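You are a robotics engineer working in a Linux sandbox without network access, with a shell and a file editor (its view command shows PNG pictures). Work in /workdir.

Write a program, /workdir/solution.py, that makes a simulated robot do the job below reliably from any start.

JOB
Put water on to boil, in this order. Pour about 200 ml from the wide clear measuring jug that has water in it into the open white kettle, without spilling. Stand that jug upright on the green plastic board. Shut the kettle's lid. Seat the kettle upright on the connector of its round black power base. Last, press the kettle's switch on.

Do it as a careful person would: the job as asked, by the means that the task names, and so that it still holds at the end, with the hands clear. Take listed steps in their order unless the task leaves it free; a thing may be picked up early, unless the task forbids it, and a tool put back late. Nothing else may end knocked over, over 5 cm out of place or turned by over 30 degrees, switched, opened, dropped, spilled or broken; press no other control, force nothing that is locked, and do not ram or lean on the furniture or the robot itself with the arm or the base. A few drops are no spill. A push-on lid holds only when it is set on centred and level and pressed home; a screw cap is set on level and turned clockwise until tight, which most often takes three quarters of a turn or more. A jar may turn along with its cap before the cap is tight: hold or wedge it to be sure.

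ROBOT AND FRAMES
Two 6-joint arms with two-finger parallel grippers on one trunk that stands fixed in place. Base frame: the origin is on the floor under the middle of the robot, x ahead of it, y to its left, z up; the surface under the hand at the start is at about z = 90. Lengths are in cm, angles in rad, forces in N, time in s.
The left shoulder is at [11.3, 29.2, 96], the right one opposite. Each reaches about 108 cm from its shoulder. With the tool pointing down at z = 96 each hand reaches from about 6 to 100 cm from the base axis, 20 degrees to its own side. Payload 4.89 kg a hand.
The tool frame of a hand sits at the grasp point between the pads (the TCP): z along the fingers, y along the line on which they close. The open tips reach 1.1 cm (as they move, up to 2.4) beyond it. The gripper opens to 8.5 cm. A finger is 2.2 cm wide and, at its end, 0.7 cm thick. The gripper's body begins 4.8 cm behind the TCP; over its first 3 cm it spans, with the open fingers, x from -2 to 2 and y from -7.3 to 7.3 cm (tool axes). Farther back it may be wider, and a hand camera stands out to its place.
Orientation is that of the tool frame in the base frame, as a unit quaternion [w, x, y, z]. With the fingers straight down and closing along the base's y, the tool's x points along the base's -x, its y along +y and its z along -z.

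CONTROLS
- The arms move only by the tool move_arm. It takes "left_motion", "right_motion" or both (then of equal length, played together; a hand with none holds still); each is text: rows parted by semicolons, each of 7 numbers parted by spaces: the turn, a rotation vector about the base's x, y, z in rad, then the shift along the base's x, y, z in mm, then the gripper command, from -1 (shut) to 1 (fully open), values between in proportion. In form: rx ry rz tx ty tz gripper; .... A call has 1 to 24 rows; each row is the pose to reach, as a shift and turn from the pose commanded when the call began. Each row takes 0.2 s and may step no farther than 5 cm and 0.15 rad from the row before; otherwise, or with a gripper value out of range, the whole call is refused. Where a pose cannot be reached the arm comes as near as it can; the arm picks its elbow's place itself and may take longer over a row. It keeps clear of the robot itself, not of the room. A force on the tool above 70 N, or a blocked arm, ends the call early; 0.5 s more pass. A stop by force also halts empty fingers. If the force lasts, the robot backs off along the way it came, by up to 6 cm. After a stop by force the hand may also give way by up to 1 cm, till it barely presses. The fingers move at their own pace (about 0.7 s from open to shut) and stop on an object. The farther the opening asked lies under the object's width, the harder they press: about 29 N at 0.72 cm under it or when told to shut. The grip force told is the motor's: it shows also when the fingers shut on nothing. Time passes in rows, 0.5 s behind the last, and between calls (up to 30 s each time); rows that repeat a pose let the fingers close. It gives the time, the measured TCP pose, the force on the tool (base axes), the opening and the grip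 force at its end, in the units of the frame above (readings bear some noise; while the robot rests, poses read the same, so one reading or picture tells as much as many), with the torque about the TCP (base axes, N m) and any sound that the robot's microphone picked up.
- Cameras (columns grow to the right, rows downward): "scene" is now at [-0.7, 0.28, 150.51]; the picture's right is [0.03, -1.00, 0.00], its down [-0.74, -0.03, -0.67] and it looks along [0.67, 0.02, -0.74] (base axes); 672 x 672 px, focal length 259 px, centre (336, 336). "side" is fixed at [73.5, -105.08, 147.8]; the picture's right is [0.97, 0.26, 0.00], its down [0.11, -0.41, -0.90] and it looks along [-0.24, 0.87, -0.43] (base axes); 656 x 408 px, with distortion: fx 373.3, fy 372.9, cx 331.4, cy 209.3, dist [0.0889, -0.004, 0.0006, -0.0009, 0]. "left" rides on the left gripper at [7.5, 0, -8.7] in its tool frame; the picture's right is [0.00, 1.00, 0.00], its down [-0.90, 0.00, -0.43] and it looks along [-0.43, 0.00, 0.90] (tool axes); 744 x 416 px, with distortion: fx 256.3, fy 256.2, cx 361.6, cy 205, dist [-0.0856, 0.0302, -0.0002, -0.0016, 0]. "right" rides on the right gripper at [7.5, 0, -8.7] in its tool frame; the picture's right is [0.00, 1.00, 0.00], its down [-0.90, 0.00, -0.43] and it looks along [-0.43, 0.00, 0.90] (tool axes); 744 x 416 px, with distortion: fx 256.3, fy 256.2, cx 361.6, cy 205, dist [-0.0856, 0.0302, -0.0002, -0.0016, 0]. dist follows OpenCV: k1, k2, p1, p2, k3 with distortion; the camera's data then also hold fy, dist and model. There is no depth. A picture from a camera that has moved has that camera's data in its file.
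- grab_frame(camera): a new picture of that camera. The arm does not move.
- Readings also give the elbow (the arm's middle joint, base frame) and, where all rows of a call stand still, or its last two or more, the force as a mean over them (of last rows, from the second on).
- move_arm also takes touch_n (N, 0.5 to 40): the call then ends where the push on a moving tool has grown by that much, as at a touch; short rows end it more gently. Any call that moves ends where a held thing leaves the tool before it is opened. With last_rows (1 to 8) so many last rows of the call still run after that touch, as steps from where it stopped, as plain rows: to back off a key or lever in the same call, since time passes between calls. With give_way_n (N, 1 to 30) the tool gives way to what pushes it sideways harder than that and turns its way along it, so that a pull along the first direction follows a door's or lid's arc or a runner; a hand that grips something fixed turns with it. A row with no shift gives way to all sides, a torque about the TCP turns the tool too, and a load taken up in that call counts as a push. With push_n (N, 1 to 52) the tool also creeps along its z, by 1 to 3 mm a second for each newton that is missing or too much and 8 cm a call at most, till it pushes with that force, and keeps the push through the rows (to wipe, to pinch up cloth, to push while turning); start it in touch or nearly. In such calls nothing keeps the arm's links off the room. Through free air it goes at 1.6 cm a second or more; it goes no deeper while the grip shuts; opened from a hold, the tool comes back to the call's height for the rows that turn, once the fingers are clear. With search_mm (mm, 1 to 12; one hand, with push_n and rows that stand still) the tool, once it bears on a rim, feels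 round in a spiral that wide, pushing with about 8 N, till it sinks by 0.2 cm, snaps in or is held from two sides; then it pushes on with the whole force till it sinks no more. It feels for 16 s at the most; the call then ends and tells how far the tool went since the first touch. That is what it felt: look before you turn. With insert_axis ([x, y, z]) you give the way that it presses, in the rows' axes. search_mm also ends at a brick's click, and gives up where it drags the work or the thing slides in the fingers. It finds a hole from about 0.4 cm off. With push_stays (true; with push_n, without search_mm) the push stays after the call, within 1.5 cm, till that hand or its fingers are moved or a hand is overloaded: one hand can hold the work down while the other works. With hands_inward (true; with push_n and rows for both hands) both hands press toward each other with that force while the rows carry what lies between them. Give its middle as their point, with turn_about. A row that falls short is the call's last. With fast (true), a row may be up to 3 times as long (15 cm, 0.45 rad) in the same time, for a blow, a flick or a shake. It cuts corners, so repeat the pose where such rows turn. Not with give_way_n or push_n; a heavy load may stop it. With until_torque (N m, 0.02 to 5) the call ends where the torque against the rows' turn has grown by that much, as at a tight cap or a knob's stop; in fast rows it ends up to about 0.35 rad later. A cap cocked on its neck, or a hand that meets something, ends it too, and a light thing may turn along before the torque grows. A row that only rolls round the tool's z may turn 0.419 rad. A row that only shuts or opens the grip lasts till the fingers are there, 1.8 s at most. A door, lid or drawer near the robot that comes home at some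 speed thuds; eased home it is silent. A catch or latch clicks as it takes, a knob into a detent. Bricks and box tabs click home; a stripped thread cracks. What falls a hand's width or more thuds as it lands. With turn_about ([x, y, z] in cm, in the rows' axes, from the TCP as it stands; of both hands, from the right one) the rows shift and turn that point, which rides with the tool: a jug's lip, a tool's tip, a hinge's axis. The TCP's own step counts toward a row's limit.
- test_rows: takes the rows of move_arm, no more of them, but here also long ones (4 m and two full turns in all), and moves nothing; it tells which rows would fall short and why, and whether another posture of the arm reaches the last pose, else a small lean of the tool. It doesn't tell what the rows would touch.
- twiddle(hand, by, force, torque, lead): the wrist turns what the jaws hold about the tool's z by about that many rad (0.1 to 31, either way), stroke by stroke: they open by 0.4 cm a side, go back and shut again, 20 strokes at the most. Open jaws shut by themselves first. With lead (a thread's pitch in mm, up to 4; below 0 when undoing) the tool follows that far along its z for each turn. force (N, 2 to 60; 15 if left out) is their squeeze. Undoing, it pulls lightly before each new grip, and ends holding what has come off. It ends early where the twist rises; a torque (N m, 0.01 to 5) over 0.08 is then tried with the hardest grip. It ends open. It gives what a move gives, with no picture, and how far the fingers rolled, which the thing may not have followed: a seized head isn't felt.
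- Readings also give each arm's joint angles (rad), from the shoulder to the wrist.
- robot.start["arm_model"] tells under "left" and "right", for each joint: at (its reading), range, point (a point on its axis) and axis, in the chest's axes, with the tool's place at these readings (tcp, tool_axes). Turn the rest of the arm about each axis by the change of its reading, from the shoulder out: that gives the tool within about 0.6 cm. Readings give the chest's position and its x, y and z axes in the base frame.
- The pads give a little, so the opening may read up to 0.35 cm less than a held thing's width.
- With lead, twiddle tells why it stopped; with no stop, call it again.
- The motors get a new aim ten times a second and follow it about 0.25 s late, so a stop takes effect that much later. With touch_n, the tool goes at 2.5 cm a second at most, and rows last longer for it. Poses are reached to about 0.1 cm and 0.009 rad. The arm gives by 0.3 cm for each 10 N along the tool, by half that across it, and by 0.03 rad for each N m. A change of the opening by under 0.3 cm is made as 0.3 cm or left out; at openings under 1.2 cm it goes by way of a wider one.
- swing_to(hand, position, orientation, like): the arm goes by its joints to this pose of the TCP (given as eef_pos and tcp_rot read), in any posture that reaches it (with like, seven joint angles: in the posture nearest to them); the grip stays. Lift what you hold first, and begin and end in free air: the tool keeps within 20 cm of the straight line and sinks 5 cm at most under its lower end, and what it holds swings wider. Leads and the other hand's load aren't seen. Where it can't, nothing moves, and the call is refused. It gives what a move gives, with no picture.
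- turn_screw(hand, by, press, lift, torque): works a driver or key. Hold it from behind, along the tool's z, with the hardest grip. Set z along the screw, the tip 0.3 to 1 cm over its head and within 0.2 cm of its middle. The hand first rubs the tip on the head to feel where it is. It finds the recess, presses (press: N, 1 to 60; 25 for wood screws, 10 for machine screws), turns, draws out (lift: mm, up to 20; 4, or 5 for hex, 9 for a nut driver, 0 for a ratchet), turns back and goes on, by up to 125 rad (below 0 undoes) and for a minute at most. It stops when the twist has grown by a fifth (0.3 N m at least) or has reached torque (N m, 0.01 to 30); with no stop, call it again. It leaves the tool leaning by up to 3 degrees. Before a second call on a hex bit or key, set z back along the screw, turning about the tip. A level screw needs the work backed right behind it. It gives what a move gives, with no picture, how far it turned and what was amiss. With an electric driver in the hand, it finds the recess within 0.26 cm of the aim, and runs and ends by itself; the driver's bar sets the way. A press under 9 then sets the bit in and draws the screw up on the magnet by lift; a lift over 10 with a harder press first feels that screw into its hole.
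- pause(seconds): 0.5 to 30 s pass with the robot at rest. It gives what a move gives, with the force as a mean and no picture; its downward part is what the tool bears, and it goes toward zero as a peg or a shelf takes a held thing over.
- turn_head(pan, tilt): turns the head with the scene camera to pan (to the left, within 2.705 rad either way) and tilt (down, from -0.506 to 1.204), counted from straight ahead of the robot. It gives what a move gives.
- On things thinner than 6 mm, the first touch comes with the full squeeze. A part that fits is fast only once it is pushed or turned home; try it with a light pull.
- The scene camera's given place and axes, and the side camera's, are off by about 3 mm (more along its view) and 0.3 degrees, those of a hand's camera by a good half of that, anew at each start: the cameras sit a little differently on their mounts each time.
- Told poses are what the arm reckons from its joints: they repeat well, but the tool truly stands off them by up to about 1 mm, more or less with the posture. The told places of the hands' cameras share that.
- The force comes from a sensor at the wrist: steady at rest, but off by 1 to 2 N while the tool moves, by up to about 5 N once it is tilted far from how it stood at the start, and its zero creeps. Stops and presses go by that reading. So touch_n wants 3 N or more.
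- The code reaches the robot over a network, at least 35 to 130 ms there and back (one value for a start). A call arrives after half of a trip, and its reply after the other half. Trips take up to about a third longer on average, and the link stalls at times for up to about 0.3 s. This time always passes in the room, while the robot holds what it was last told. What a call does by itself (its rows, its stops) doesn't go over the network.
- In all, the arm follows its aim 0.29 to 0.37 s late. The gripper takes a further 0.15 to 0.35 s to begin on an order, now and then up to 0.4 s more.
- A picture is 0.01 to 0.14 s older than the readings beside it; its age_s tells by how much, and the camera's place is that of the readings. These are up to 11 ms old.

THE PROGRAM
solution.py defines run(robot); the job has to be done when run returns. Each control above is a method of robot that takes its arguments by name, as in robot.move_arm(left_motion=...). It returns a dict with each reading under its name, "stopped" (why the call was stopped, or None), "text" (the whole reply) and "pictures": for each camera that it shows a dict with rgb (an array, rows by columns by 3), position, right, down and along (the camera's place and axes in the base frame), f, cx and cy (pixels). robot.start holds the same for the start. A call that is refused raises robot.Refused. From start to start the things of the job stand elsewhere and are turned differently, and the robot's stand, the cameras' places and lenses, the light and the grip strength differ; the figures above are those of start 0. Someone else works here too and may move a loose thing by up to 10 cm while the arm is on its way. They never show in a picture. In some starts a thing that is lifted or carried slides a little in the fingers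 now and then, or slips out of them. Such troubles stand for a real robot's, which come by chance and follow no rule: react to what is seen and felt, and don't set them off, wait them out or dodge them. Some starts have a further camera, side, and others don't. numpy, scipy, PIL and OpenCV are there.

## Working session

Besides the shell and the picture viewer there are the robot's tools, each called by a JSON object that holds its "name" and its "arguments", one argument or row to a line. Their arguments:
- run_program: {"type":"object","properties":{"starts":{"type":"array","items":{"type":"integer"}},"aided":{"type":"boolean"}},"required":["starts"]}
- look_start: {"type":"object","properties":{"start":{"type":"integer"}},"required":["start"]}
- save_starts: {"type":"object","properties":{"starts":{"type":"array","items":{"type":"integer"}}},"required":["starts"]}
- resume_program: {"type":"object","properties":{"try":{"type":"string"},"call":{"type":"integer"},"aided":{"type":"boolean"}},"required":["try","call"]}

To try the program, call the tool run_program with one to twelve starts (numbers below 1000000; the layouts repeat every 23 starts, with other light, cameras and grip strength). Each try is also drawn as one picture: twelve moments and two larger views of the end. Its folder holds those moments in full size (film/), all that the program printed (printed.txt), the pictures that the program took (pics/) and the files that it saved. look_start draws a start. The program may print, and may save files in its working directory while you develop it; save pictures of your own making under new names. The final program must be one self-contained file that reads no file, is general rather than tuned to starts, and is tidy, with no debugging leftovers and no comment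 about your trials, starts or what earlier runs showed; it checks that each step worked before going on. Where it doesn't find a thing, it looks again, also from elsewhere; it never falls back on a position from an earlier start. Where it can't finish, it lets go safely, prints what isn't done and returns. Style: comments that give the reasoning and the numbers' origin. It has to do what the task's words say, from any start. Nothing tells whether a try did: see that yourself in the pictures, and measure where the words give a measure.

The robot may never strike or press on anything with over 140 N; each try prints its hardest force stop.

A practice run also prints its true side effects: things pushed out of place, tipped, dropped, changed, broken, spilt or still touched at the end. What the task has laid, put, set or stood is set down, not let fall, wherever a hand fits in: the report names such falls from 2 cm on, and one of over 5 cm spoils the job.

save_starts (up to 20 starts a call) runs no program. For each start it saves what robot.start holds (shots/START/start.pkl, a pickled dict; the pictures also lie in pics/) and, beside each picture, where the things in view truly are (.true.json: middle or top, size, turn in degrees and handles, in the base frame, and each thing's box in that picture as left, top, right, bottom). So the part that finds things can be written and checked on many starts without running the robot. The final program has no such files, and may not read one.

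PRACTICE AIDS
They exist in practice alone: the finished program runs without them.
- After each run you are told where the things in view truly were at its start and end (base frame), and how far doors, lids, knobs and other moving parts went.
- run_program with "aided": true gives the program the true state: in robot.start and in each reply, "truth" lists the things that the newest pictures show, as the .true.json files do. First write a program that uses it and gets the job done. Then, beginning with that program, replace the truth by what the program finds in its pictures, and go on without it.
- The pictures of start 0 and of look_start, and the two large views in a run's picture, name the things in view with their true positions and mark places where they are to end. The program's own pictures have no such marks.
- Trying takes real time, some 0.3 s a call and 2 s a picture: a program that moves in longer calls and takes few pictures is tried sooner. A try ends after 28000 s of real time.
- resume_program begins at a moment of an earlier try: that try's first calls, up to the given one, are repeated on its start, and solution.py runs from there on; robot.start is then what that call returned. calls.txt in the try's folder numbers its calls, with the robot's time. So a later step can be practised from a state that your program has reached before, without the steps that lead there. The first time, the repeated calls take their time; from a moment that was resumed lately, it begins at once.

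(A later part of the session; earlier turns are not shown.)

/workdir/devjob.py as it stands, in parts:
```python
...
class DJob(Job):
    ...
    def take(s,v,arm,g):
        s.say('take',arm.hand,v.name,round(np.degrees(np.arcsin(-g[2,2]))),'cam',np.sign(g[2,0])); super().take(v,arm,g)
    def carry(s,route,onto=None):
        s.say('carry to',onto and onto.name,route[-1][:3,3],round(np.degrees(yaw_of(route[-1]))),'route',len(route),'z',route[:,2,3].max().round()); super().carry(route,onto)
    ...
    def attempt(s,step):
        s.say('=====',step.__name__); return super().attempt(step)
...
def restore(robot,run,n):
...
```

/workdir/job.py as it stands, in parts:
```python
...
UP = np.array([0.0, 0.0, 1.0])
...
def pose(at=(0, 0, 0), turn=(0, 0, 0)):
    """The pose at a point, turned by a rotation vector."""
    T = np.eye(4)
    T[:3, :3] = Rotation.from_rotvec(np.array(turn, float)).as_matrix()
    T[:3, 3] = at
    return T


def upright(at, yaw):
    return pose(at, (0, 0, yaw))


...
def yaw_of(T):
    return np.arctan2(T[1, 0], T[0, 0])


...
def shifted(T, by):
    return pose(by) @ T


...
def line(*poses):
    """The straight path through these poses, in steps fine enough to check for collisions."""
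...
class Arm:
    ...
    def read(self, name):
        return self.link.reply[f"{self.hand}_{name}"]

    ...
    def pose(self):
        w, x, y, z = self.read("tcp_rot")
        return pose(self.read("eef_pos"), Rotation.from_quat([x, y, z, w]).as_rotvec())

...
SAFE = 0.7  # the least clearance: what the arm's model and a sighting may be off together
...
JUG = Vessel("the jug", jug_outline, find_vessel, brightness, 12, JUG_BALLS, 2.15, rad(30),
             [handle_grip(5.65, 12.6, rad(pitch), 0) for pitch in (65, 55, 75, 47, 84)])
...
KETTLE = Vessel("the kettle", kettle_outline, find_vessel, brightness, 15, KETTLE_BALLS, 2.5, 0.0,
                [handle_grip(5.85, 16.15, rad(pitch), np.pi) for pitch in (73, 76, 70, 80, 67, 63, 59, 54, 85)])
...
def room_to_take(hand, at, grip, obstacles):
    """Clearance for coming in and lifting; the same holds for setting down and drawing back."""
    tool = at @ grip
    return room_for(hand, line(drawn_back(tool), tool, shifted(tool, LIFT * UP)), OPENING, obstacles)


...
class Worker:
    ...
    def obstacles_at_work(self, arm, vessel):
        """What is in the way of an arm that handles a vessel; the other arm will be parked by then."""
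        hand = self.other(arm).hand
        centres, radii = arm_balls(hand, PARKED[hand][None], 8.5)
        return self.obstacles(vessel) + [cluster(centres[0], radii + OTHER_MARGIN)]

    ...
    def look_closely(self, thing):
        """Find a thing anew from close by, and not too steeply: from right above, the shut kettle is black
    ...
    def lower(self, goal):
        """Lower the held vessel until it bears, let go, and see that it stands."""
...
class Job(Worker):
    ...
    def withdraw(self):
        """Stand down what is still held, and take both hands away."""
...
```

```bash
cd /workdir; grep -n "=====\|take left" runs/032_start2322/log.txt | cut -c1-150; cat > solution.py <<'EOF'
import sys; sys.path.insert(0,'/workdir')
from devjob import *
def run(robot):
    j=restore(robot,'032_start2322',N); j.left.opening=j.left.read('gripper_width')
    j.lid_angle=0.
    j.look_closely(JUG)
    j.take(JUG,j.left,JUG.grips[-1]); T=j.at[JUG]
    j.carry(line(T,T@upright((0,0,0),-0.5))); j.lower(shifted(j.at[JUG],-3*UP))
    for g in (KETTLE.grips[-1],KETTLE.grips[-1]@pose(turn=(0,0,np.pi))):
        j.look_closely(KETTLE); at=j.at[KETTLE]
        if room_to_take('left',at,g,j.obstacles_at_work(j.left,KETTLE))<SAFE: print('no room'); continue
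        try:
            j.take(KETTLE,j.left,g); T=j.at[KETTLE]
            j.carry(line(T,shifted(T,(0,-6,0))@upright((0,0,0),0.3)))
        except Upset as u: print(u)
        if j.held: j.lower(upright((*j.at[KETTLE][:2,3],90),yaw_of(j.at[KETTLE])))
    KETTLE.grips[:]=KETTLE.grips[-2:-1]
    j.attempt(j.seat_kettle); j.attempt(j.press_switch); j.withdraw()
EOF
```

```text
1:[0] t=0.0 ===== survey
5:[2] t=25.7 ===== pour
7:[5] t=29.9 take left the jug 65 cam 1.0
36:[62] t=152.4 ===== stand_jug_on_board
49:[79] t=183.5 ===== shut_lid
54:[91] t=214.3 ===== seat_kettle
58:[101] t=238.6 take left the kettle 67 cam -1.0
69:[124] t=289.6 ===== press_switch
74:[131] t=313.8 ===== withdraw
```

```bash
cd /workdir && ls && cat solution.py | head -80 && wc -l job.py solution_030.py && diff job.py solution_030.py | head -300
```

```text
__pycache__
build.sh
dev.py
devjob.py
devlib.py
exp1.py
exp2.py
exp_scale.py
job.py
pics
runs
shots
solution.py
solution_021.py
solution_030.py
src
src_021
src_030
src_old
start0
tools
viz
import sys; sys.path.insert(0,'/workdir')
from devjob import *
def run(robot):
    j=restore(robot,'032_start2322',N); j.left.opening=j.left.read('gripper_width')
    j.lid_angle=0.
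    j.look_closely(JUG)
    j.take(JUG,j.left,JUG.grips[-1]); T=j.at[JUG]
    j.carry(line(T,T@upright((0,0,0),-0.5))); j.lower(shifted(j.at[JUG],-3*UP))
    for g in (KETTLE.grips[-1],KETTLE.grips[-1]@pose(turn=(0,0,np.pi))):
        j.look_closely(KETTLE); at=j.at[KETTLE]
        if room_to_take('left',at,g,j.obstacles_at_work(j.left,KETTLE))<SAFE: print('no room'); continue
        try:
            j.take(KETTLE,j.left,g); T=j.at[KETTLE]
            j.carry(line(T,shifted(T,(0,-6,0))@upright((0,0,0),0.3)))
        except Upset as u: print(u)
        if j.held: j.lower(upright((*j.at[KETTLE][:2,3],90),yaw_of(j.at[KETTLE])))
    KETTLE.grips[:]=KETTLE.grips[-2:-1]
    j.attempt(j.seat_kettle); j.attempt(j.press_switch); j.withdraw()
  1696 job.py
  1676 solution_030.py
  3372 total
658,661d657
< def share_shown(outline, at, picture):
<     return picture.shows(placed(at, outline(point(np.linalg.inv(at), picture.eye))[:, :3])).mean()
< 
< 
776c772
<     bar: float  # the handle's width as the gripper reads it; the kettle's grows from 2.3 to 2.75 at the bend
---
>     bar: float  # the handle's width as the gripper reads it
784c780
<              [handle_grip(5.65, 12.6, rad(pitch), 0) for pitch in (65, 55, 75, 47, 84)])
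---
>              [handle_grip(5.65, 12.6, rad(pitch), 0) for pitch in (65, 55, 75, 47)])
787,788c783,784
< KETTLE = Vessel("the kettle", kettle_outline, find_vessel, brightness, 15, KETTLE_BALLS, 2.5, 0.0,
<                 [handle_grip(5.85, 16.15, rad(pitch), np.pi) for pitch in (73, 76, 70, 80, 67, 63, 59, 54, 85)])
---
> KETTLE = Vessel("the kettle", kettle_outline, find_vessel, brightness, 15, KETTLE_BALLS, 2.3, 0.0,
>                 [handle_grip(5.85, 16.15, rad(pitch), np.pi) for pitch in (73, 76, 70, 80, 67, 63, 59)])
889,891c885,886
<     room_along = partial(room_to_carry, hand, vessel, grip=grip, obstacles=obstacles)
<     # The start itself may be tight; then the first hand's breadth of the route must only not be tighter.
<     needed = min(room_along(start[None]) - 0.2, SAFE)
---
>     # After a slide the start itself may be tight; then the route must only not be tighter.
>     needed = np.clip(room_to_carry(hand, vessel, start[None], grip, obstacles) - 0.2, -3, SAFE)
897,901c892,894
<             away = np.argmax(np.r_[gap(start, path[:-1])[0] > 10, True])
<             first, rest = room_along(path[:away + 1]), room_along(path[away:])
<             cost += tightness(min(first, rest))
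<             if first >= needed and rest >= SAFE and (not best or cost < best[0]):
<                 best = cost, path
---
>             room = room_to_carry(hand, vessel, path, grip, obstacles)
>             if room >= needed and (not best or cost + tightness(room) < best[0]):
>                 best = cost + tightness(room), path
1185,1188c1178
<             lead = support(at) - support(still)
<             if gap(at, still)[0] < 1.5:  # the less of it is in view, the more easily a wrong turn matches by chance
<                 lead *= max(share_shown(outline, at, picture) for picture in pictures)
<             at = at if lead > 3 else still
---
>             at = at if support(at) > support(still) + 3 else still
1266,1267d1255
<         if vessel is KETTLE and grip[2, 0] > 0:  # with the camera over the lid, the black handle hardly shows
<             self.at[vessel] = upright(self.at[vessel][:3, 3], yaw_of(was))
1271,1272d1258
<         if gap(arm.pose, tool)[0] > 0.4:  # the tips have met the wall early, so it is nearer than it looked
<             arm.go(shifted(tool, 0.4 * self.at[vessel][:3, 0]), step=0.2, touch_n=6)
1274c1260
<         if rated < CLUTTER or gap(arm.pose, seen @ grip)[0] > 1.0 or abs(arm.grip(0) - vessel.bar) > 0.4:
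---
>         if rated < CLUTTER or gap(arm.pose, seen @ grip)[0] > 0.8 or abs(arm.grip(0) - vessel.bar) > 0.4:
1626,1635d1611
<     def seats(self):
<         """The turns (cost, pose) in which a hand can seat the kettle, and a finger can then get at its switch."""
<         spots = []
<         for at in base_spots(self.at[BASE]):
<             room = max(room_to_take(arm.hand, at, grip, self.obstacles_at_work(arm, KETTLE))
<                        for arm in (self.left, self.right) for grip in KETTLE.grips)
<             if room >= SAFE and (poke := self.plan_poke(switch_paths(at), at, [0.0])):
<                 spots.append((poke[0], at))
<         return [spot for spot in spots if spot[0] < cheapest(spots)[0] + 60]
< 
1642c1618,1622
<         goal, route = self.fetch(KETTLE, self.plan_to(KETTLE, self.seats()))
---
>         # The kettle has to be turned so that a finger can get at its switch afterwards.
>         spots = [(poke[0], at) for at in base_spots(self.at[BASE])
>                  if (poke := self.plan_poke(switch_paths(at), at, [0.0]))]
>         spots = [spot for spot in spots if spot[0] < cheapest(spots)[0] + 60]
>         goal, route = self.fetch(KETTLE, self.plan_to(KETTLE, spots))
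```

```bash
cd /workdir && sed -i "s/'032_start2322',N)/'032_start2322',91)/" solution.py && sed -n 85,95p runs/032_start2322/calls.txt | cut -c1-200; cat devjob.py | head -60
```

```text
85 202.4 s move_arm
86 202.5 s grab_frame
87 207.3 s move_arm
88 211.2 s move_arm
89 212.8 s pause
90 214.3 s move_arm
91 214.4 s grab_frame
92 219.6 s move_arm
93 221.2 s move_arm
94 221.2 s grab_frame
95 222.7 s move_arm
"""Development wrapper: logs calls, sightings against the truth, and saves what each picture truly shows."""
from devlib import *
import job as J, json, re, traceback
class DLink(Link):
    def __init__(s,robot):
        super().__init__(robot); s.T={}; s.note(robot.start); s.n=0; s.log=[]
    def note(s,r):
        for t in r.get('truth') or []: s.T[t['name']]=t
    def call(s,name,**kw):
        r=super().call(name,**kw); s.note(r); s.n+=1
        h=[l for l in r['text'].splitlines() if l.startswith('heard')]
        for l in r['text'].splitlines():
            if ('leant' in l or 'hardest press' in l) and l not in s.log: s.log.append(l); print(f'   [{s.n}] ODD',l)
        if r['stopped'] or h:
            hand='right' if 'right_motion' in kw else 'left'
            print(f'   [{s.n}] t={s.reply["time"]}',str(r['stopped'])[:70],h,s.reply[hand+'_eef_pos'],s.reply[hand+'_contact_force'])
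        return r
_follow=Arm.follow
def follow(s,path,*a,**k):
    ok=_follow(s,path,*a,**k)
    if not ok and not s.link.reply['stopped']: print(f'   [{s.link.n}] FELL SHORT',s.hand,s.joints,s.pose[:3,3],'goal',path[-1][:3,3],inverse(s.hand,path[-1]),'|',s.link.reply['text'].splitlines()[9:])
    return ok
Arm.follow=follow
NAMES={JUG:'measuring jug',KETTLE:'kettle',BOARD:'plastic board',BASE:'kettle base'}
def perr(A,P):
    D=np.linalg.inv(P)@A; return f'{D[:3,3]} {np.degrees(Rotation.from_matrix(D[:3,:3]).as_rotvec()).round(1)}'
def callers(): return [f.name for f in traceback.extract_stack() if f.filename.endswith('/job.py')]
class DJob(Job):
    def __init__(s,robot):
        super().__init__(robot); s.link=DLink(robot); s.left.link=s.right.link=s.link; s.meta=[]
    def say(s,*a): print(f'[{s.link.n}] t={s.link.reply["time"]}',*a,flush=True)
    def terr(s,v,at=None):
        at=s.at[v] if at is None else at
        o=f'{at[:3,3].round(1)} y{np.degrees(yaw_of(at)):.0f} t{np.degrees(tilt_of(at)):.1f}'
        if NAMES[v] not in s.link.T: return o
        if v in (BOARD,BASE): return o+f' err {at[:2,3]-s.link.T[NAMES[v]]["centre"][:2]}'
        return o+f' err {perr(at,true_pose(s.link.T,NAMES[v]))}'
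    def look(s,c):
        p=super().look(c); r=s.link.reply
        s.meta.append(dict(n=s.link.n,camera=c,by=callers()[-4:],T=dict(s.link.T),corner=None if s.corner is None else s.corner.tolist(),water=(s.filled,s.water),held=s.held and s.held.name,holder=s.holder and s.holder.hand,lid=s.lid_angle,
            at={v.name:a.tolist() for v,a in s.at.items()},grip=None if s.grip is None else s.grip.tolist(),
            r={k:r[k] for k in r if k.endswith(('joint angles','gripper_width','eef_pos','tcp_rot','contact_force')) or k=='time'}))
        json.dump(s.meta,open('meta.json','w')); return p
    def spot(s,thing,pictures,anywhere=False):
        at=super().spot(thing,pictures,anywhere)
        s.say('  spot',thing.name[4:],'/'.join(callers()[-2:]),len(pictures),'NONE' if at is None else f'{s.terr(thing,at)} ev {evidence(s.outline(thing),at,pictures,thing.channel,CLUTTER):.0f}')
        return at
    def check_hold(s):
        r=super().check_hold(); s.say('  hold',s.terr(s.held),'grip',s.grip[[0,2],3],round(np.degrees(np.arcsin(-s.grip[2,2])),1),s.holder.read('gripper_width')); return r
    def measure_water(s):
        v=super().measure_water(); s.say('water',v); return v
    def take(s,v,arm,g):
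        s.say('take',arm.hand,v.name,round(np.degrees(np.arcsin(-g[2,2]))),'cam',np.sign(g[2,0])); super().take(v,arm,g)
    def carry(s,route,onto=None):
        s.say('carry to',onto and onto.name,route[-1][:3,3],round(np.degrees(yaw_of(route[-1]))),'route',len(route),'z',route[:,2,3].max().round()); super().carry(route,onto)
    def stand_down(s):
        s.say('stand down',s.terr(s.held)); super().stand_down(); s.say('stood down',not s.held)
    def let_go(s,arm):
        if s.held: s.say('let go',s.terr(s.held),arm.read('contact_force'))
        super().let_go(arm)
```

{"name": "resume_program", "arguments": {
  "try": "032_start2322",
  "call": 91,
  "aided": true
}}

```text
start 2322: the program crashed; ended at 249 s after 15 calls; force stops 0; side effects: measuring jug is still touched; picture: runs/034_start2322/film.png
truly, at the start (base frame, cm): measuring jug middle [44.9, -0.1, 97.2], turned 133.0 degrees; kettle middle [45.6, 41.2, 99.8], turned 128.0 degrees; plastic board middle [48.8, -36.0, 90.5], turned -90.0 degrees; kettle lid middle [44.2, 42.8, 115.6], turned to 81.8 degrees (shut 0.0, open 82.0); kettle base middle [96.8, 11.4, 91.1], turned -73.0 degrees; kettle switch middle [51.6, 49.0, 92.2], turned to 0.0 degrees (shut 0.0, open 14.0)
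truly, at the end (base frame, cm): measuring jug middle [47.6, -34.7, 101.3], turned 132.0 degrees; kettle middle [45.6, 41.2, 99.8], turned 128.0 degrees; plastic board middle [48.8, -36.0, 90.5], turned -90.0 degrees; kettle lid middle [47.3, 38.9, 109.9], turned to -0.0 degrees (shut 0.0, open 82.0); kettle base middle [96.8, 11.4, 91.1], turned -73.0 degrees; kettle switch middle [51.6, 49.0, 92.2], turned to 0.0 degrees (shut 0.0, open 14.0); top drawer middle [57.5, -31.6, 77.4], slid to 0.0 (shut 0.0, open 42.0); used side plate middle [73.0, -27.0, 91.0], turned -90.0 degrees; porridge bowl middle [70.5, -6.5, 93.4], turned -90.0 degrees; used mug middle [81.0, -43.5, 94.7], turned -140.0 degrees
truly, parts that move: kettle lid turns from 0 (shut) to 82 (open) degrees: 81.8 at the start, -0 to 81.8 on the way, -0 at the end; kettle switch turns from 0 (shut) to 14 (open) degrees: 0 at the start, 0 to 0 on the way, 0 at the end; dial turns from 0 (shut) to 355 (open) degrees: 0 at the start, 0 to 0 on the way, 0 at the end; top drawer slides from 0 (shut) to 420 (open) mm: 0 at the start, 0 to 0 on the way, 0 at the end; blender speed dial turns from 0 (shut) to 120 (open) degrees: 0 at the start, 0 to 0 on the way, 0 at the end; kitchen scale tare button slides from 0 (shut) to 2 (open) mm: -0 at the start, -0 to -0 on the way, -0 at the end; second drawer slides from 0 (shut) to 420 (open) mm: 0 at the start, 0 to 0 on the way, 0 at the end
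[94] t=219.4   spot jug look_closely/locate 2 [ 48.4 -35.5  91.1] y136 t0.0 err [ 0.12 -0.08  0.05] [ 0.   0.  -0.1] ev 49
[94] t=219.4 take left the jug 84 cam 1.0
[99] t=235.8   spot jug take/locate 1 [ 48.7 -35.9  91.1] y136 t0.0 err [-0.32 -0.03  0.05] [0.  0.  0.2] ev 17
[105] t=246.9   hold [ 48.8 -35.8  94. ] y137 t1.7 err [-0.05 -0.18 -0.05] [-0.7 -1.6  0.6] grip [ 7.37 12.47] 82.5 2.11
[105] t=246.9 carry to None [ 48.77 -35.78  94.  ] 108 route 7 z 94.0
   [106] FELL SHORT left [ 0.93  0.76  0.74  1.61  1.58 -3.06] [ 44.   -30.63 106.66] goal [ 46.69 -29.11 106.68] [[0.87 0.77 0.72 1.57 1.52 2.75]] | ['left hand out of reach, approached as far as the arm can: row 3 (row 3: joint 6 at its end (1 is at the shoulder); short by 0.5 cm and 0.07 rad)', 'right_eef_pos: [42.04, -73.32, 130.28]', 'right_tcp_rot: [0.0, 0.479, 0.878, 0.001]', 'right_contact_force: [-0.1, -0.2, 0.1]', 'right_torque: [0.02, -0.01, 0.01]', 'right_gripper_width: 8.51', 'right_grasp_force: 0.1', 'right_joint angles: [-1.002, 0.002, 0.0, 1.148, 1.148, 1.569, 0.0]', 'right_elbow: [6.61, -41.7, 138.5]', "left joints allow a turn about the tool's z of: [0.0, -6.109]", 'chest position: [-0.0, 0.01, 96.0]', 'chest axes: [[1.0, 0.0, -0.0001], [0.0, 1.0, 0.0], [0.0001, 0.0, 1.0]]', 'head pan, tilt: [0.073, 0.866]']
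Traceback (most recent call last):
  File "solution.py", line 8, in run
    j.carry(line(T,T@upright((0,0,0),-0.5))); j.lower(shifted(j.at[JUG],-3*UP))
    ~~~~~~~^^^^^^^^^^^^^^^^^^^^^^^^^^^^^^^^^
  File "/workdir/devjob.py", line 55, in carry
    s.say('carry to',onto and onto.name,route[-1][:3,3],round(np.degrees(yaw_of(route[-1]))),'route',len(route),'z',route[:,2,3].max().round()); super().carry(route,onto)
                                                                                                                                                 ~~~~~~~~~~~~~^^^^^^^^^^^^
  File "/workdir/job.py", line 1298, in carry
    self.lead(route[first:last + 1])
    ~~~~~~~~~^^^^^^^^^^^^^^^^^^^^^^^
  File "/workdir/job.py", line 1292, in lead
    raise Upset(f"the arm has stopped short with {vessel.name}")
job.Upset: the arm has stopped short with the jug
```

```bash
cd /workdir && sed -i "s/j.carry(line(T,T@upright((0,0,0),-0.5))); //" solution.py && cat solution.py
```

```text
import sys; sys.path.insert(0,'/workdir')
from devjob import *
def run(robot):
    j=restore(robot,'032_start2322',91); j.left.opening=j.left.read('gripper_width')
    j.lid_angle=0.
    j.look_closely(JUG)
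    j.take(JUG,j.left,JUG.grips[-1]); T=j.at[JUG]
    j.lower(shifted(j.at[JUG],-3*UP))
    for g in (KETTLE.grips[-1],KETTLE.grips[-1]@pose(turn=(0,0,np.pi))):
        j.look_closely(KETTLE); at=j.at[KETTLE]
        if room_to_take('left',at,g,j.obstacles_at_work(j.left,KETTLE))<SAFE: print('no room'); continue
        try:
            j.take(KETTLE,j.left,g); T=j.at[KETTLE]
            j.carry(line(T,shifted(T,(0,-6,0))@upright((0,0,0),0.3)))
        except Upset as u: print(u)
        if j.held: j.lower(upright((*j.at[KETTLE][:2,3],90),yaw_of(j.at[KETTLE])))
    KETTLE.grips[:]=KETTLE.grips[-2:-1]
    j.attempt(j.seat_kettle); j.attempt(j.press_switch); j.withdraw()
```

{"name": "resume_program", "arguments": {
  "try": "032_start2322",
  "call": 91,
  "aided": true
}}

```text
start 2322: the program crashed; ended at 344 s after 56 calls; force stops 0; side effects: kettle is still touched; picture: runs/035_start2322/film.png
truly, at the start (base frame, cm): measuring jug middle [44.9, -0.1, 97.2], turned 133.0 degrees; kettle middle [45.6, 41.2, 99.8], turned 128.0 degrees; plastic board middle [48.8, -36.0, 90.5], turned -90.0 degrees; kettle lid middle [44.2, 42.8, 115.6], turned to 81.8 degrees (shut 0.0, open 82.0); kettle base middle [96.8, 11.4, 91.1], turned -73.0 degrees; kettle switch middle [51.6, 49.0, 92.2], turned to 0.0 degrees (shut 0.0, open 14.0)
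truly, at the end (base frame, cm): measuring jug middle [47.6, -34.8, 98.3], turned 137.0 degrees; kettle middle [40.3, 36.5, 105.0], turned 147.0 degrees; plastic board middle [48.8, -36.0, 90.5], turned -90.0 degrees; kettle lid middle [38.7, 37.8, 115.2], turned to -0.0 degrees (shut 0.0, open 82.0); kettle base middle [96.8, 11.4, 91.1], turned -73.0 degrees; kettle switch middle [46.6, 43.7, 96.9], turned to -0.0 degrees (shut 0.0, open 14.0); dish cloth middle [69.5, 42.7, 90.4], its own corners [[60.0, 52.2, 90.3], [60.1, 33.3, 90.4], [79.0, 33.6, 90.3], [78.7, 51.9, 90.3]], 100% lying open; kitchen scale tare button middle [64.7, 62.0, 91.9], slid to -0.0 (shut 0.0, open 0.2); mug of coffee middle [69.0, 21.5, 94.7], turned -120.0 degrees
truly, parts that move: kettle lid turns from 0 (shut) to 82 (open) degrees: 81.8 at the start, -0 to 81.8 on the way, -0 at the end; kettle switch turns from 0 (shut) to 14 (open) degrees: 0 at the start, 0 to 0 on the way, -0 at the end; kitchen scale tare button slides from 0 (shut) to 2 (open) mm: -0 at the start, -0 to -0 on the way, -0 at the end; dial turns from 0 (shut) to 355 (open) degrees: 0 at the start, 0 to 0 on the way, 0 at the end; top drawer slides from 0 (shut) to 420 (open) mm: 0 at the start, 0 to 0 on the way, 0 at the end; second drawer slides from 0 (shut) to 420 (open) mm: 0 at the start, 0 to 0 on the way, 0 at the end; blender speed dial turns from 0 (shut) to 120 (open) degrees: 0 at the start, 0 to 0 on the way, 0 at the end
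  0.9 0.2] [-0.4, -0.1, -10.4]
[130] t=300.8   spot kettle lower/locate 1 [47.3 32.1 90. ] y146 t0.0 err [0.18 0.3  0.  ] [ 0.   0.  -0.2] ev 29
[133] t=304.1   spot kettle look_closely/locate 2 [47.3 32.1 90. ] y146 t0.0 err [0.15 0.32 0.  ] [ 0.   0.  -0.2] ev 46
[133] t=304.1 take left the kettle 85 cam 1.0
[137] t=315.4   spot kettle take/locate 1 NONE
[140] t=320.9   spot kettle take/locate 2 [47.3 31.8 90. ] y145 t0.0 err [-0.01  0.58  0.  ] [ 0.   0.  -0.8] ev 39
   [142] t=334.1 stopped in row 21 (left hand): the force on the tool changed by as muc [] [41.26, 35.83, 106.24] [-0.6, 1.0, -0.7]
[146] t=338.5   hold [37.2 39.  93.3] y143 t35.6 err [12.59 -0.57  0.32] [ -0.2 -35.6  -3.6] grip [ 5.06 15.93] 49.5 2.4
the kettle has slid in the fingers
   [147] FELL SHORT left [-1.09 -0.95  2.28  1.25  1.02  1.43] [ 34.68  40.42 108.79] goal [ 32.94  41.73 107.13] [[-1.49 -1.04  2.3   0.85  0.98  0.92]] | ["left hand out of reach, approached as far as the arm can: row 14 (row 14: the arm would meet the robot's body; short by 0.7 cm and 0.035 rad)", 'right_eef_pos: [42.01, -73.22, 130.3]', 'right_tcp_rot: [0.002, 0.478, 0.878, 0.001]', 'right_contact_force: [-0.3, 0.2, -0.1]', 'right_torque: [-0.03, -0.02, 0.01]', 'right_gripper_width: 8.51', 'right_grasp_force: 0.0', 'right_joint angles: [-1.002, -0.003, 0.0, 1.154, 1.154, 1.567, -0.007]', 'right_elbow: [6.51, -41.52, 138.52]', "left joints allow a turn about the tool's z of: [4.363, -1.571]", 'chest position: [-0.0, 0.02, 96.0]', 'chest axes: [[1.0, 0.0, -0.0001], [0.0, 1.0, -0.0001], [0.0001, 0.0001, 1.0]]', 'head pan, tilt: [0.073, 0.866]']
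Traceback (most recent call last):
  File "solution.py", line 16, in run
    if j.held: j.lower(upright((*j.at[KETTLE][:2,3],90),yaw_of(j.at[KETTLE])))
               ~~~~~~~^^^^^^^^^^^^^^^^^^^^^^^^^^^^^^^^^^^^^^^^^^^^^^^^^^^^^^^^
  File "/workdir/job.py", line 1319, in lower
    self.lead(line(self.at[vessel], shifted(goal, over * UP), shifted(goal, min(over, doubt) * UP)), step=0.7)
    ~~~~~~~~~^^^^^^^^^^^^^^^^^^^^^^^^^^^^^^^^^^^^^^^^^^^^^^^^^^^^^^^^^^^^^^^^^^^^^^^^^^^^^^^^^^^^^^^^^^^^^^^^^
  File "/workdir/job.py", line 1292, in lead
    raise Upset(f"the arm has stopped short with {vessel.name}")
job.Upset: the arm has stopped short with the kettle
```

```bash
cd /workdir && cut -c1-220 runs/035_start2322/printed.txt | head -60
```

```text
[94] t=219.3   spot jug look_closely/locate 2 [ 48.4 -35.6  91.1] y136 t0.0 err [ 0.11 -0.06  0.05] [ 0.   0.  -0.3] ev 48
[94] t=219.3 take left the jug 84 cam 1.0
[99] t=235.2   spot jug take/locate 1 [ 48.7 -35.9  91.1] y137 t0.0 err [-0.35 -0.04  0.05] [0.  0.  0.5] ev 17
[105] t=246.5   hold [ 48.8 -36.1  94. ] y136 t1.3 err [-0.22  0.2  -0.05] [ 1.1 -0.7 -0.6] grip [ 7.32 12.66] 83.0 2.11
   [107] t=252.2 stopped in row 15 (left hand): the force on the tool changed by as muc [] [43.61, -31.01, 103.76] [-0.7, 0.0, -2.3]
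[107] t=252.2 let go [ 48.7 -36.   91. ] y136 t1.3 err [-0.18  0.2  -0.14] [ 1.1 -0.7 -0.6] [-0.7, 0.0, -2.3]
[110] t=256.3   spot jug lower/locate 1 [ 48.7 -36.1  91. ] y137 t1.3 err [-0.17  0.2  -0.05] [ 1.1 -0.7 -0. ] ev 27
[114] t=267.1   spot kettle look_closely/locate 2 [47.7 38.9 90. ] y131 t0.0 err [ 0.02 -0.25  0.  ] [0.  0.  2.6] ev 40
[114] t=267.1 take left the kettle 85 cam -1.0
[117] t=275.5   spot kettle take/locate 1 [47.2 38.7 90. ] y129 t0.0 err [0.13 0.29 0.  ] [0.  0.  0.1] ev 26
[123] t=287.4   hold [47.3 38.4 92.6] y129 t1.2 err [-0.01  0.15 -0.18] [0.3 1.1 0.6] grip [ 7.05 16.64] 86.2 2.32
[123] t=287.4 carry to None [47.32 32.37 92.62] 146 route 5 z 93.0
[125] t=290.3   hold [47.2 32.2 92.6] y146 t1.3 err [-0.01  0.28 -0.33] [0.9 1.1 0.5] grip [ 7.09 16.68] 86.0 2.32
   [127] t=296.9 stopped in row 19 (left hand): the force on the tool changed by as muc [] [41.44, 36.35, 106.38] [-0.4, -0.1, -10.4]
[127] t=296.9 let go [47.3 32.2 89.7] y146 t0.3 err [ 0.07  0.23 -0.33] [0.  0.9 0.2] [-0.4, -0.1, -10.4]
[130] t=300.8   spot kettle lower/locate 1 [47.3 32.1 90. ] y146 t0.0 err [0.18 0.3  0.  ] [ 0.   0.  -0.2] ev 29
[133] t=304.1   spot kettle look_closely/locate 2 [47.3 32.1 90. ] y146 t0.0 err [0.15 0.32 0.  ] [ 0.   0.  -0.2] ev 46
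[133] t=304.1 take left the kettle 85 cam 1.0
[137] t=315.4   spot kettle take/locate 1 NONE
[140] t=320.9   spot kettle take/locate 2 [47.3 31.8 90. ] y145 t0.0 err [-0.01  0.58  0.  ] [ 0.   0.  -0.8] ev 39
   [142] t=334.1 stopped in row 21 (left hand): the force on the tool changed by as muc [] [41.26, 35.83, 106.24] [-0.6, 1.0, -0.7]
[146] t=338.5   hold [37.2 39.  93.3] y143 t35.6 err [12.59 -0.57  0.32] [ -0.2 -35.6  -3.6] grip [ 5.06 15.93] 49.5 2.4
the kettle has slid in the fingers
   [147] FELL SHORT left [-1.09 -0.95  2.28  1.25  1.02  1.43] [ 34.68  40.42 108.79] goal [ 32.94  41.73 107.13] [[-1.49 -1.04  2.3   0.85  0.98  0.92]] | ["left hand out of reach, approached as far as the arm can: row 
Traceback (most recent call last):
  File "solution.py", line 16, in run
    if j.held: j.lower(upright((*j.at[KETTLE][:2,3],90),yaw_of(j.at[KETTLE])))
               ~~~~~~~^^^^^^^^^^^^^^^^^^^^^^^^^^^^^^^^^^^^^^^^^^^^^^^^^^^^^^^^
  File "/workdir/job.py", line 1319, in lower
    self.lead(line(self.at[vessel], shifted(goal, over * UP), shifted(goal, min(over, doubt) * UP)), step=0.7)
    ~~~~~~~~~^^^^^^^^^^^^^^^^^^^^^^^^^^^^^^^^^^^^^^^^^^^^^^^^^^^^^^^^^^^^^^^^^^^^^^^^^^^^^^^^^^^^^^^^^^^^^^^^^
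  File "/workdir/job.py", line 1292, in lead
    raise Upset(f"the arm has stopped short with {vessel.name}")
job.Upset: the arm has stopped short with the kettle
```

View /workdir/runs/035_start2322/film.png

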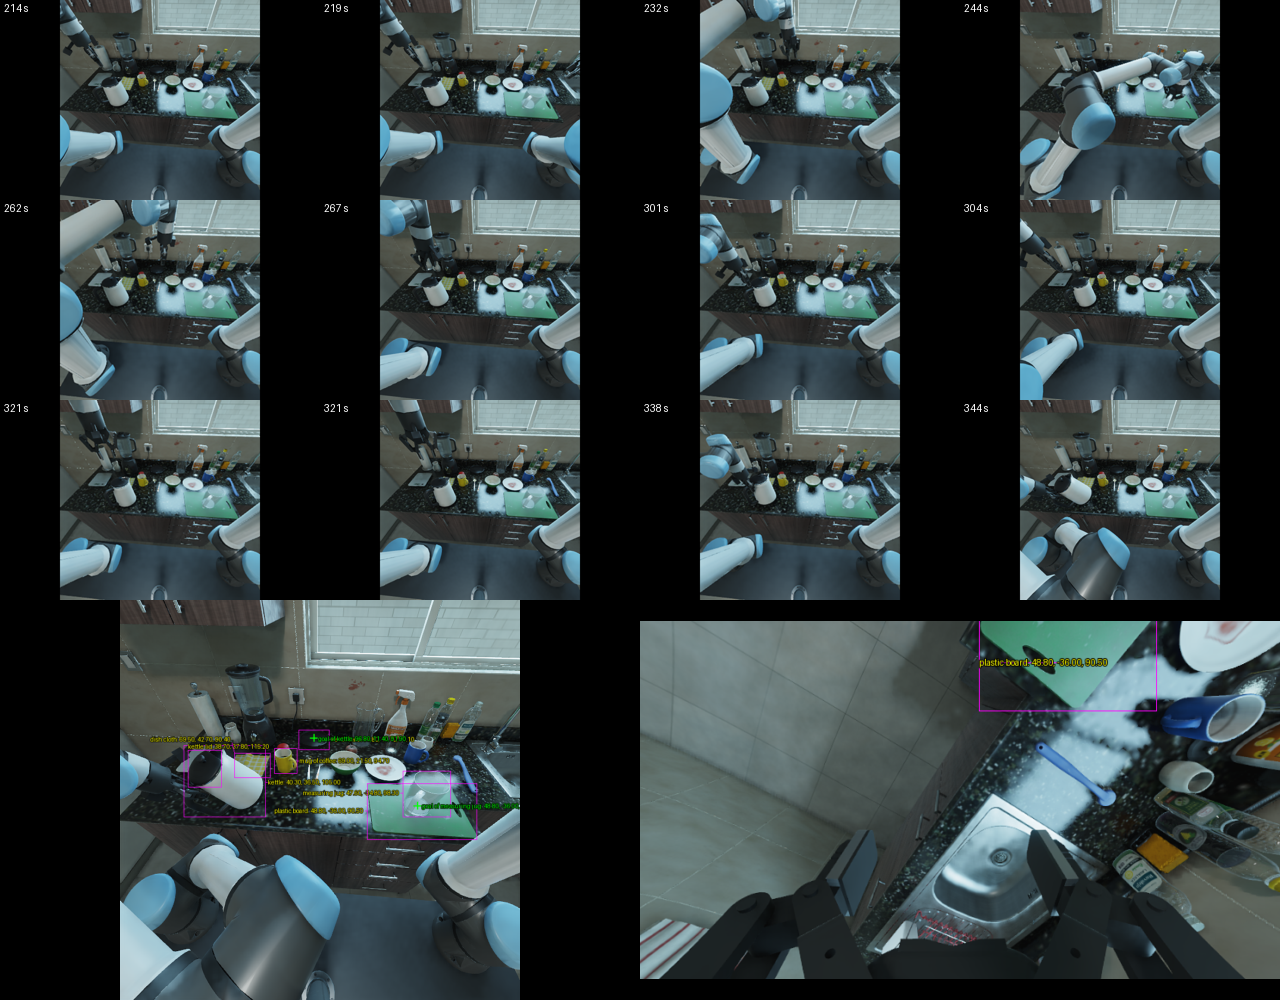

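```bash
cd /workdir && sed -n 640,800p job.py
```

```text
    def rate(poses):
        sums = np.zeros(len(poses))
        for picture, points, polarity, weights, direction in views:
            left = direction[:, ::-1] * (1, -1)
            pixels = picture.project(placed(poses, points)) - GLARE * polarity[:, None] * left
            found = sample(picture.features(channel, blur), pixels)
            across, along = (found[..., :2] * left).sum(-1), (found[..., :2] * direction).sum(-1)
            sums += np.select([polarity == PLASTIC, polarity == EITHER], [found[..., 2], across ** 2 - along ** 2],
                              np.maximum(across * polarity, 0) ** 2 - along ** 2 / 2) @ weights
        return sums / total if clutter is None else sums - clutter * total
    return rate


def evidence(outline, at, pictures, channel=brightness, clutter=0.05):
    return matcher(outline, at, pictures, 1.0, channel, clutter)(at[None])[0]


def share_shown(outline, at, picture):
    return picture.shows(placed(at, outline(point(np.linalg.inv(at), picture.eye))[:, :3])).mean()


def refine(outline, guess, pictures, spread, channel=brightness, pivot=(0, 0, 0)):
    """The best pose near a guess, and its rating. `spread` tells how far it may be off: three shifts
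    along its own axes and three turns about the pivot. Each round draws tries like the last one's best."""
    dice = np.random.default_rng(0)
    mean, scatter = np.zeros(6), np.eye(6)

    def poses(tries):
        moves = np.tile(np.eye(4), (len(tries), 1, 1))
        moves[:, :3, :3] = Rotation.from_rotvec((tries * spread)[:, 3:]).as_matrix()
        moves[:, :3, 3] = (tries * spread)[:, :3] + pivot
        return guess @ moves @ pose(-np.array(pivot))

    for blur in (2.0, 2.0, 2.0, 1.0, 1.0, 1.0, 1.0):
        rate = matcher(outline, poses(mean[None])[0], pictures, blur, channel)
        tries = dice.multivariate_normal(mean, scatter, 70 * np.count_nonzero(spread))
        # The small penalty keeps the guess in those directions that the pictures do not show.
        best = tries[np.argsort(0.002 * (tries ** 2).sum(1) - rate(poses(tries)))[:len(tries) // 12]]
        mean, scatter = best.mean(0), 1.3 * np.cov(best.T) + 0.05 * scatter
    return poses(mean[None])[0], rate(poses(mean[None]))[0]


def rating(hit):
    return hit[1]


def scan(outline, low, high, z, yaws, pictures, channel=brightness, keep=3):
    """The most promising upright poses in a rectangle, each from a tile of its own."""
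    offsets = np.array([pose((x, y, 0)) for x in np.arange(-4, 4, 0.5) for y in np.arange(-4, 4, 0.5)])
    found = []
    for x, y, yaw in itertools.product(*(np.arange(a + 4, b + 4, 8) for a, b in zip(low, high)), yaws):
        near = upright((x, y, z), yaw)
        ratings = matcher(outline, near, pictures, 2.0, channel)(offsets @ near)
        found.append((offsets[ratings.argmax()] @ near, ratings.max()))
    return [at for at, _ in sorted(found, key=rating)[-keep:]]


def find_vessel(outline, low, high, z, pictures):
    """Search a rectangle for a vessel: first for its round body, then for the turn of handle and spout."""
    body = partial(outline, round_only=True)
    hits = [refine(body, at, pictures, (0.5, 0.5, 0, 0, 0, 0)) for at in scan(body, low, high, z, [0], pictures)]
    middle = max(hits, key=rating)[0][:3, 3]
    nearby = np.array([pose((x, y, 0), (0, 0, yaw)) for x in (-0.2, 0, 0.2) for y in (-0.2, 0, 0.2)
                       for yaw in rad(np.arange(-6, 6, 1.5))])
    hits = []
    for near in (upright(middle, yaw) for yaw in rad(np.arange(0, 360, 12))):
        sums = matcher(outline, near, pictures, 1.0, clutter=0.05)(near @ nearby)
        hits.append((near @ nearby[sums.argmax()], sums.max()))
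    hits = [refine(outline, at, pictures, (0.25, 0.25, 0, 0, 0, 0.04)) for at, _ in sorted(hits, key=rating)[-3:]]
    return max(hits, key=lambda hit: evidence(outline, hit[0], pictures))


def find_round(outline, low, high, z, pictures):
    """Search a rectangle for a thing whose turn is known or does not matter."""
    return max((refine(outline, at, pictures, (0.6, 0.6, 0, 0, 0, 0))
                for at in scan(outline, low, high, z, [0], pictures)), key=rating)


def find_base(outline, low, high, z, pictures):
    """The power base may lie on its own cord, and so a little askew."""
    return refine(outline, find_round(outline, low, high, z, pictures)[0], pictures, (0.4, 0.4, 0.25, 0.04, 0.04, 0))


def find_board(outline, low, high, z, pictures):
    """The board is near the greenest patch of its size; its edges do the rest."""
    x, y = np.meshgrid(*map(np.arange, np.subtract(low, 15), np.add(high, 15)))
    grid = np.dstack([x, y, np.full_like(x, z)])
    green = np.max([sample(greenness(picture.rgb), picture.project(grid)) for picture in pictures], 0)
    middle = grid.reshape(-1, 3)[cv2.GaussianBlur(green, (0, 0), 9).argmax(), :2]
    hits = scan(outline, middle - 8, middle + 8, z, rad(np.arange(0, 180, 5)), pictures, greenness)
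    return max((refine(outline, at, pictures, (0.7, 0.7, 0, 0, 0, 0.04), greenness) for at in hits), key=rating)


def find_held(outline, expected, pad, picture):
    """The pose of a held vessel. It can slide between the pads and pivot there, in its handle's plane."""
    spread = np.array([0.3, 0.15, 0.3, 0.015, 0.04, 0.015])
    nearby = np.array([pivoted(pad, angle, (x, 0, z)) for angle in rad(np.arange(-4, 5, 2))
                       for x in np.arange(-2, 2.1, 0.4) for z in np.arange(-2.8, 1, 0.4)])
    hits = []
    for near in (expected @ pivoted(pad, angle) for angle in rad(np.arange(-40, 41, 10))):
        sums = matcher(outline, near, [picture], 2.0, clutter=0.05)(near @ nearby)
        hits.append((near @ nearby[sums.argmax()], sums.max()))
    still, slid = (refine(outline, at, [picture], spread, pivot=pad) for at in (expected, max(hits, key=rating)[0]))
    return slid if evidence(outline, slid[0], [picture]) > evidence(outline, still[0], [picture]) + 2 else still


# ---------------------------------------------------------------- plans
APPROACH = 9.0  # the fingers come in straight from this far
OPENING = 4.5  # leaves a good centimetre on each side of a handle
LIFT = 3.0
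STEEPEST = rad(84)  # at this tilt the jug is all but empty
SAFE = 0.7  # the least clearance: what the arm's model and a sighting may be off together


def handle_grip(wall, z, pitch, roll):
    """The top bar of a handle between the pads, the finger tips against the wall below it.

    The tips then bear the weight's turning moment, which the pads' friction alone would not hold.
    Nearly shut, they reach 2.3 cm beyond the TCP, and their corners lie 1.1 cm to its side.
    """
    return tool_pose((wall + 2.3 * np.cos(pitch) + 1.1 * np.sin(pitch), 0, z), np.pi, pitch, roll)


@dataclass(eq=False)
class Thing:
    name: str
    outline: callable
    find: callable
    channel: callable
    top: float  # the height at which the cameras aim


@dataclass(eq=False)
class Vessel(Thing):
    balls: np.ndarray
    bar: float  # the handle's width as the gripper reads it; the kettle's grows from 2.3 to 2.75 at the bend
    lean: float  # its tilt while it is carried high
    grips: list  # the best first


# Tipped by 30 degrees the jug hangs right under the hand, and the hand points nearly straight down, so it
# can turn the jug anywhere. Only from some 700 ml on would that spill.
JUG = Vessel("the jug", jug_outline, find_vessel, brightness, 12, JUG_BALLS, 2.15, rad(30),
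             [handle_grip(5.65, 12.6, rad(pitch), 0) for pitch in (65, 55, 75, 47, 84)])
# The steeper the fingers, the better they hold the kettle's 12 N; the flatter, the farther the arm reaches.
# The camera goes under the hand, where it shows the kettle's foot and stays clear of the cupboard.
KETTLE = Vessel("the kettle", kettle_outline, find_vessel, brightness, 15, KETTLE_BALLS, 2.5, 0.0,
                [handle_grip(5.85, 16.15, rad(pitch), np.pi) for pitch in (73, 76, 70, 80, 67, 63, 59, 54, 85)])
BOARD = Thing("the board", board_outline, find_board, greenness, 0)
BASE = Thing("the power base", base_outline, find_base, brightness, 2)


def room_for(hand, path, opening, obstacles, **options):
    """The arm's clearance along a path of the tool; far below zero if it cannot follow the path."""
    q = inverse(hand, path)
    return -99 if q is None else arm_clearance(hand, q, opening, obstacles, **options)


def drawn_back(tool):
    """Back along the fingers, but rising by 45 degrees at least: a grip that has slid may be nearly level."""
```

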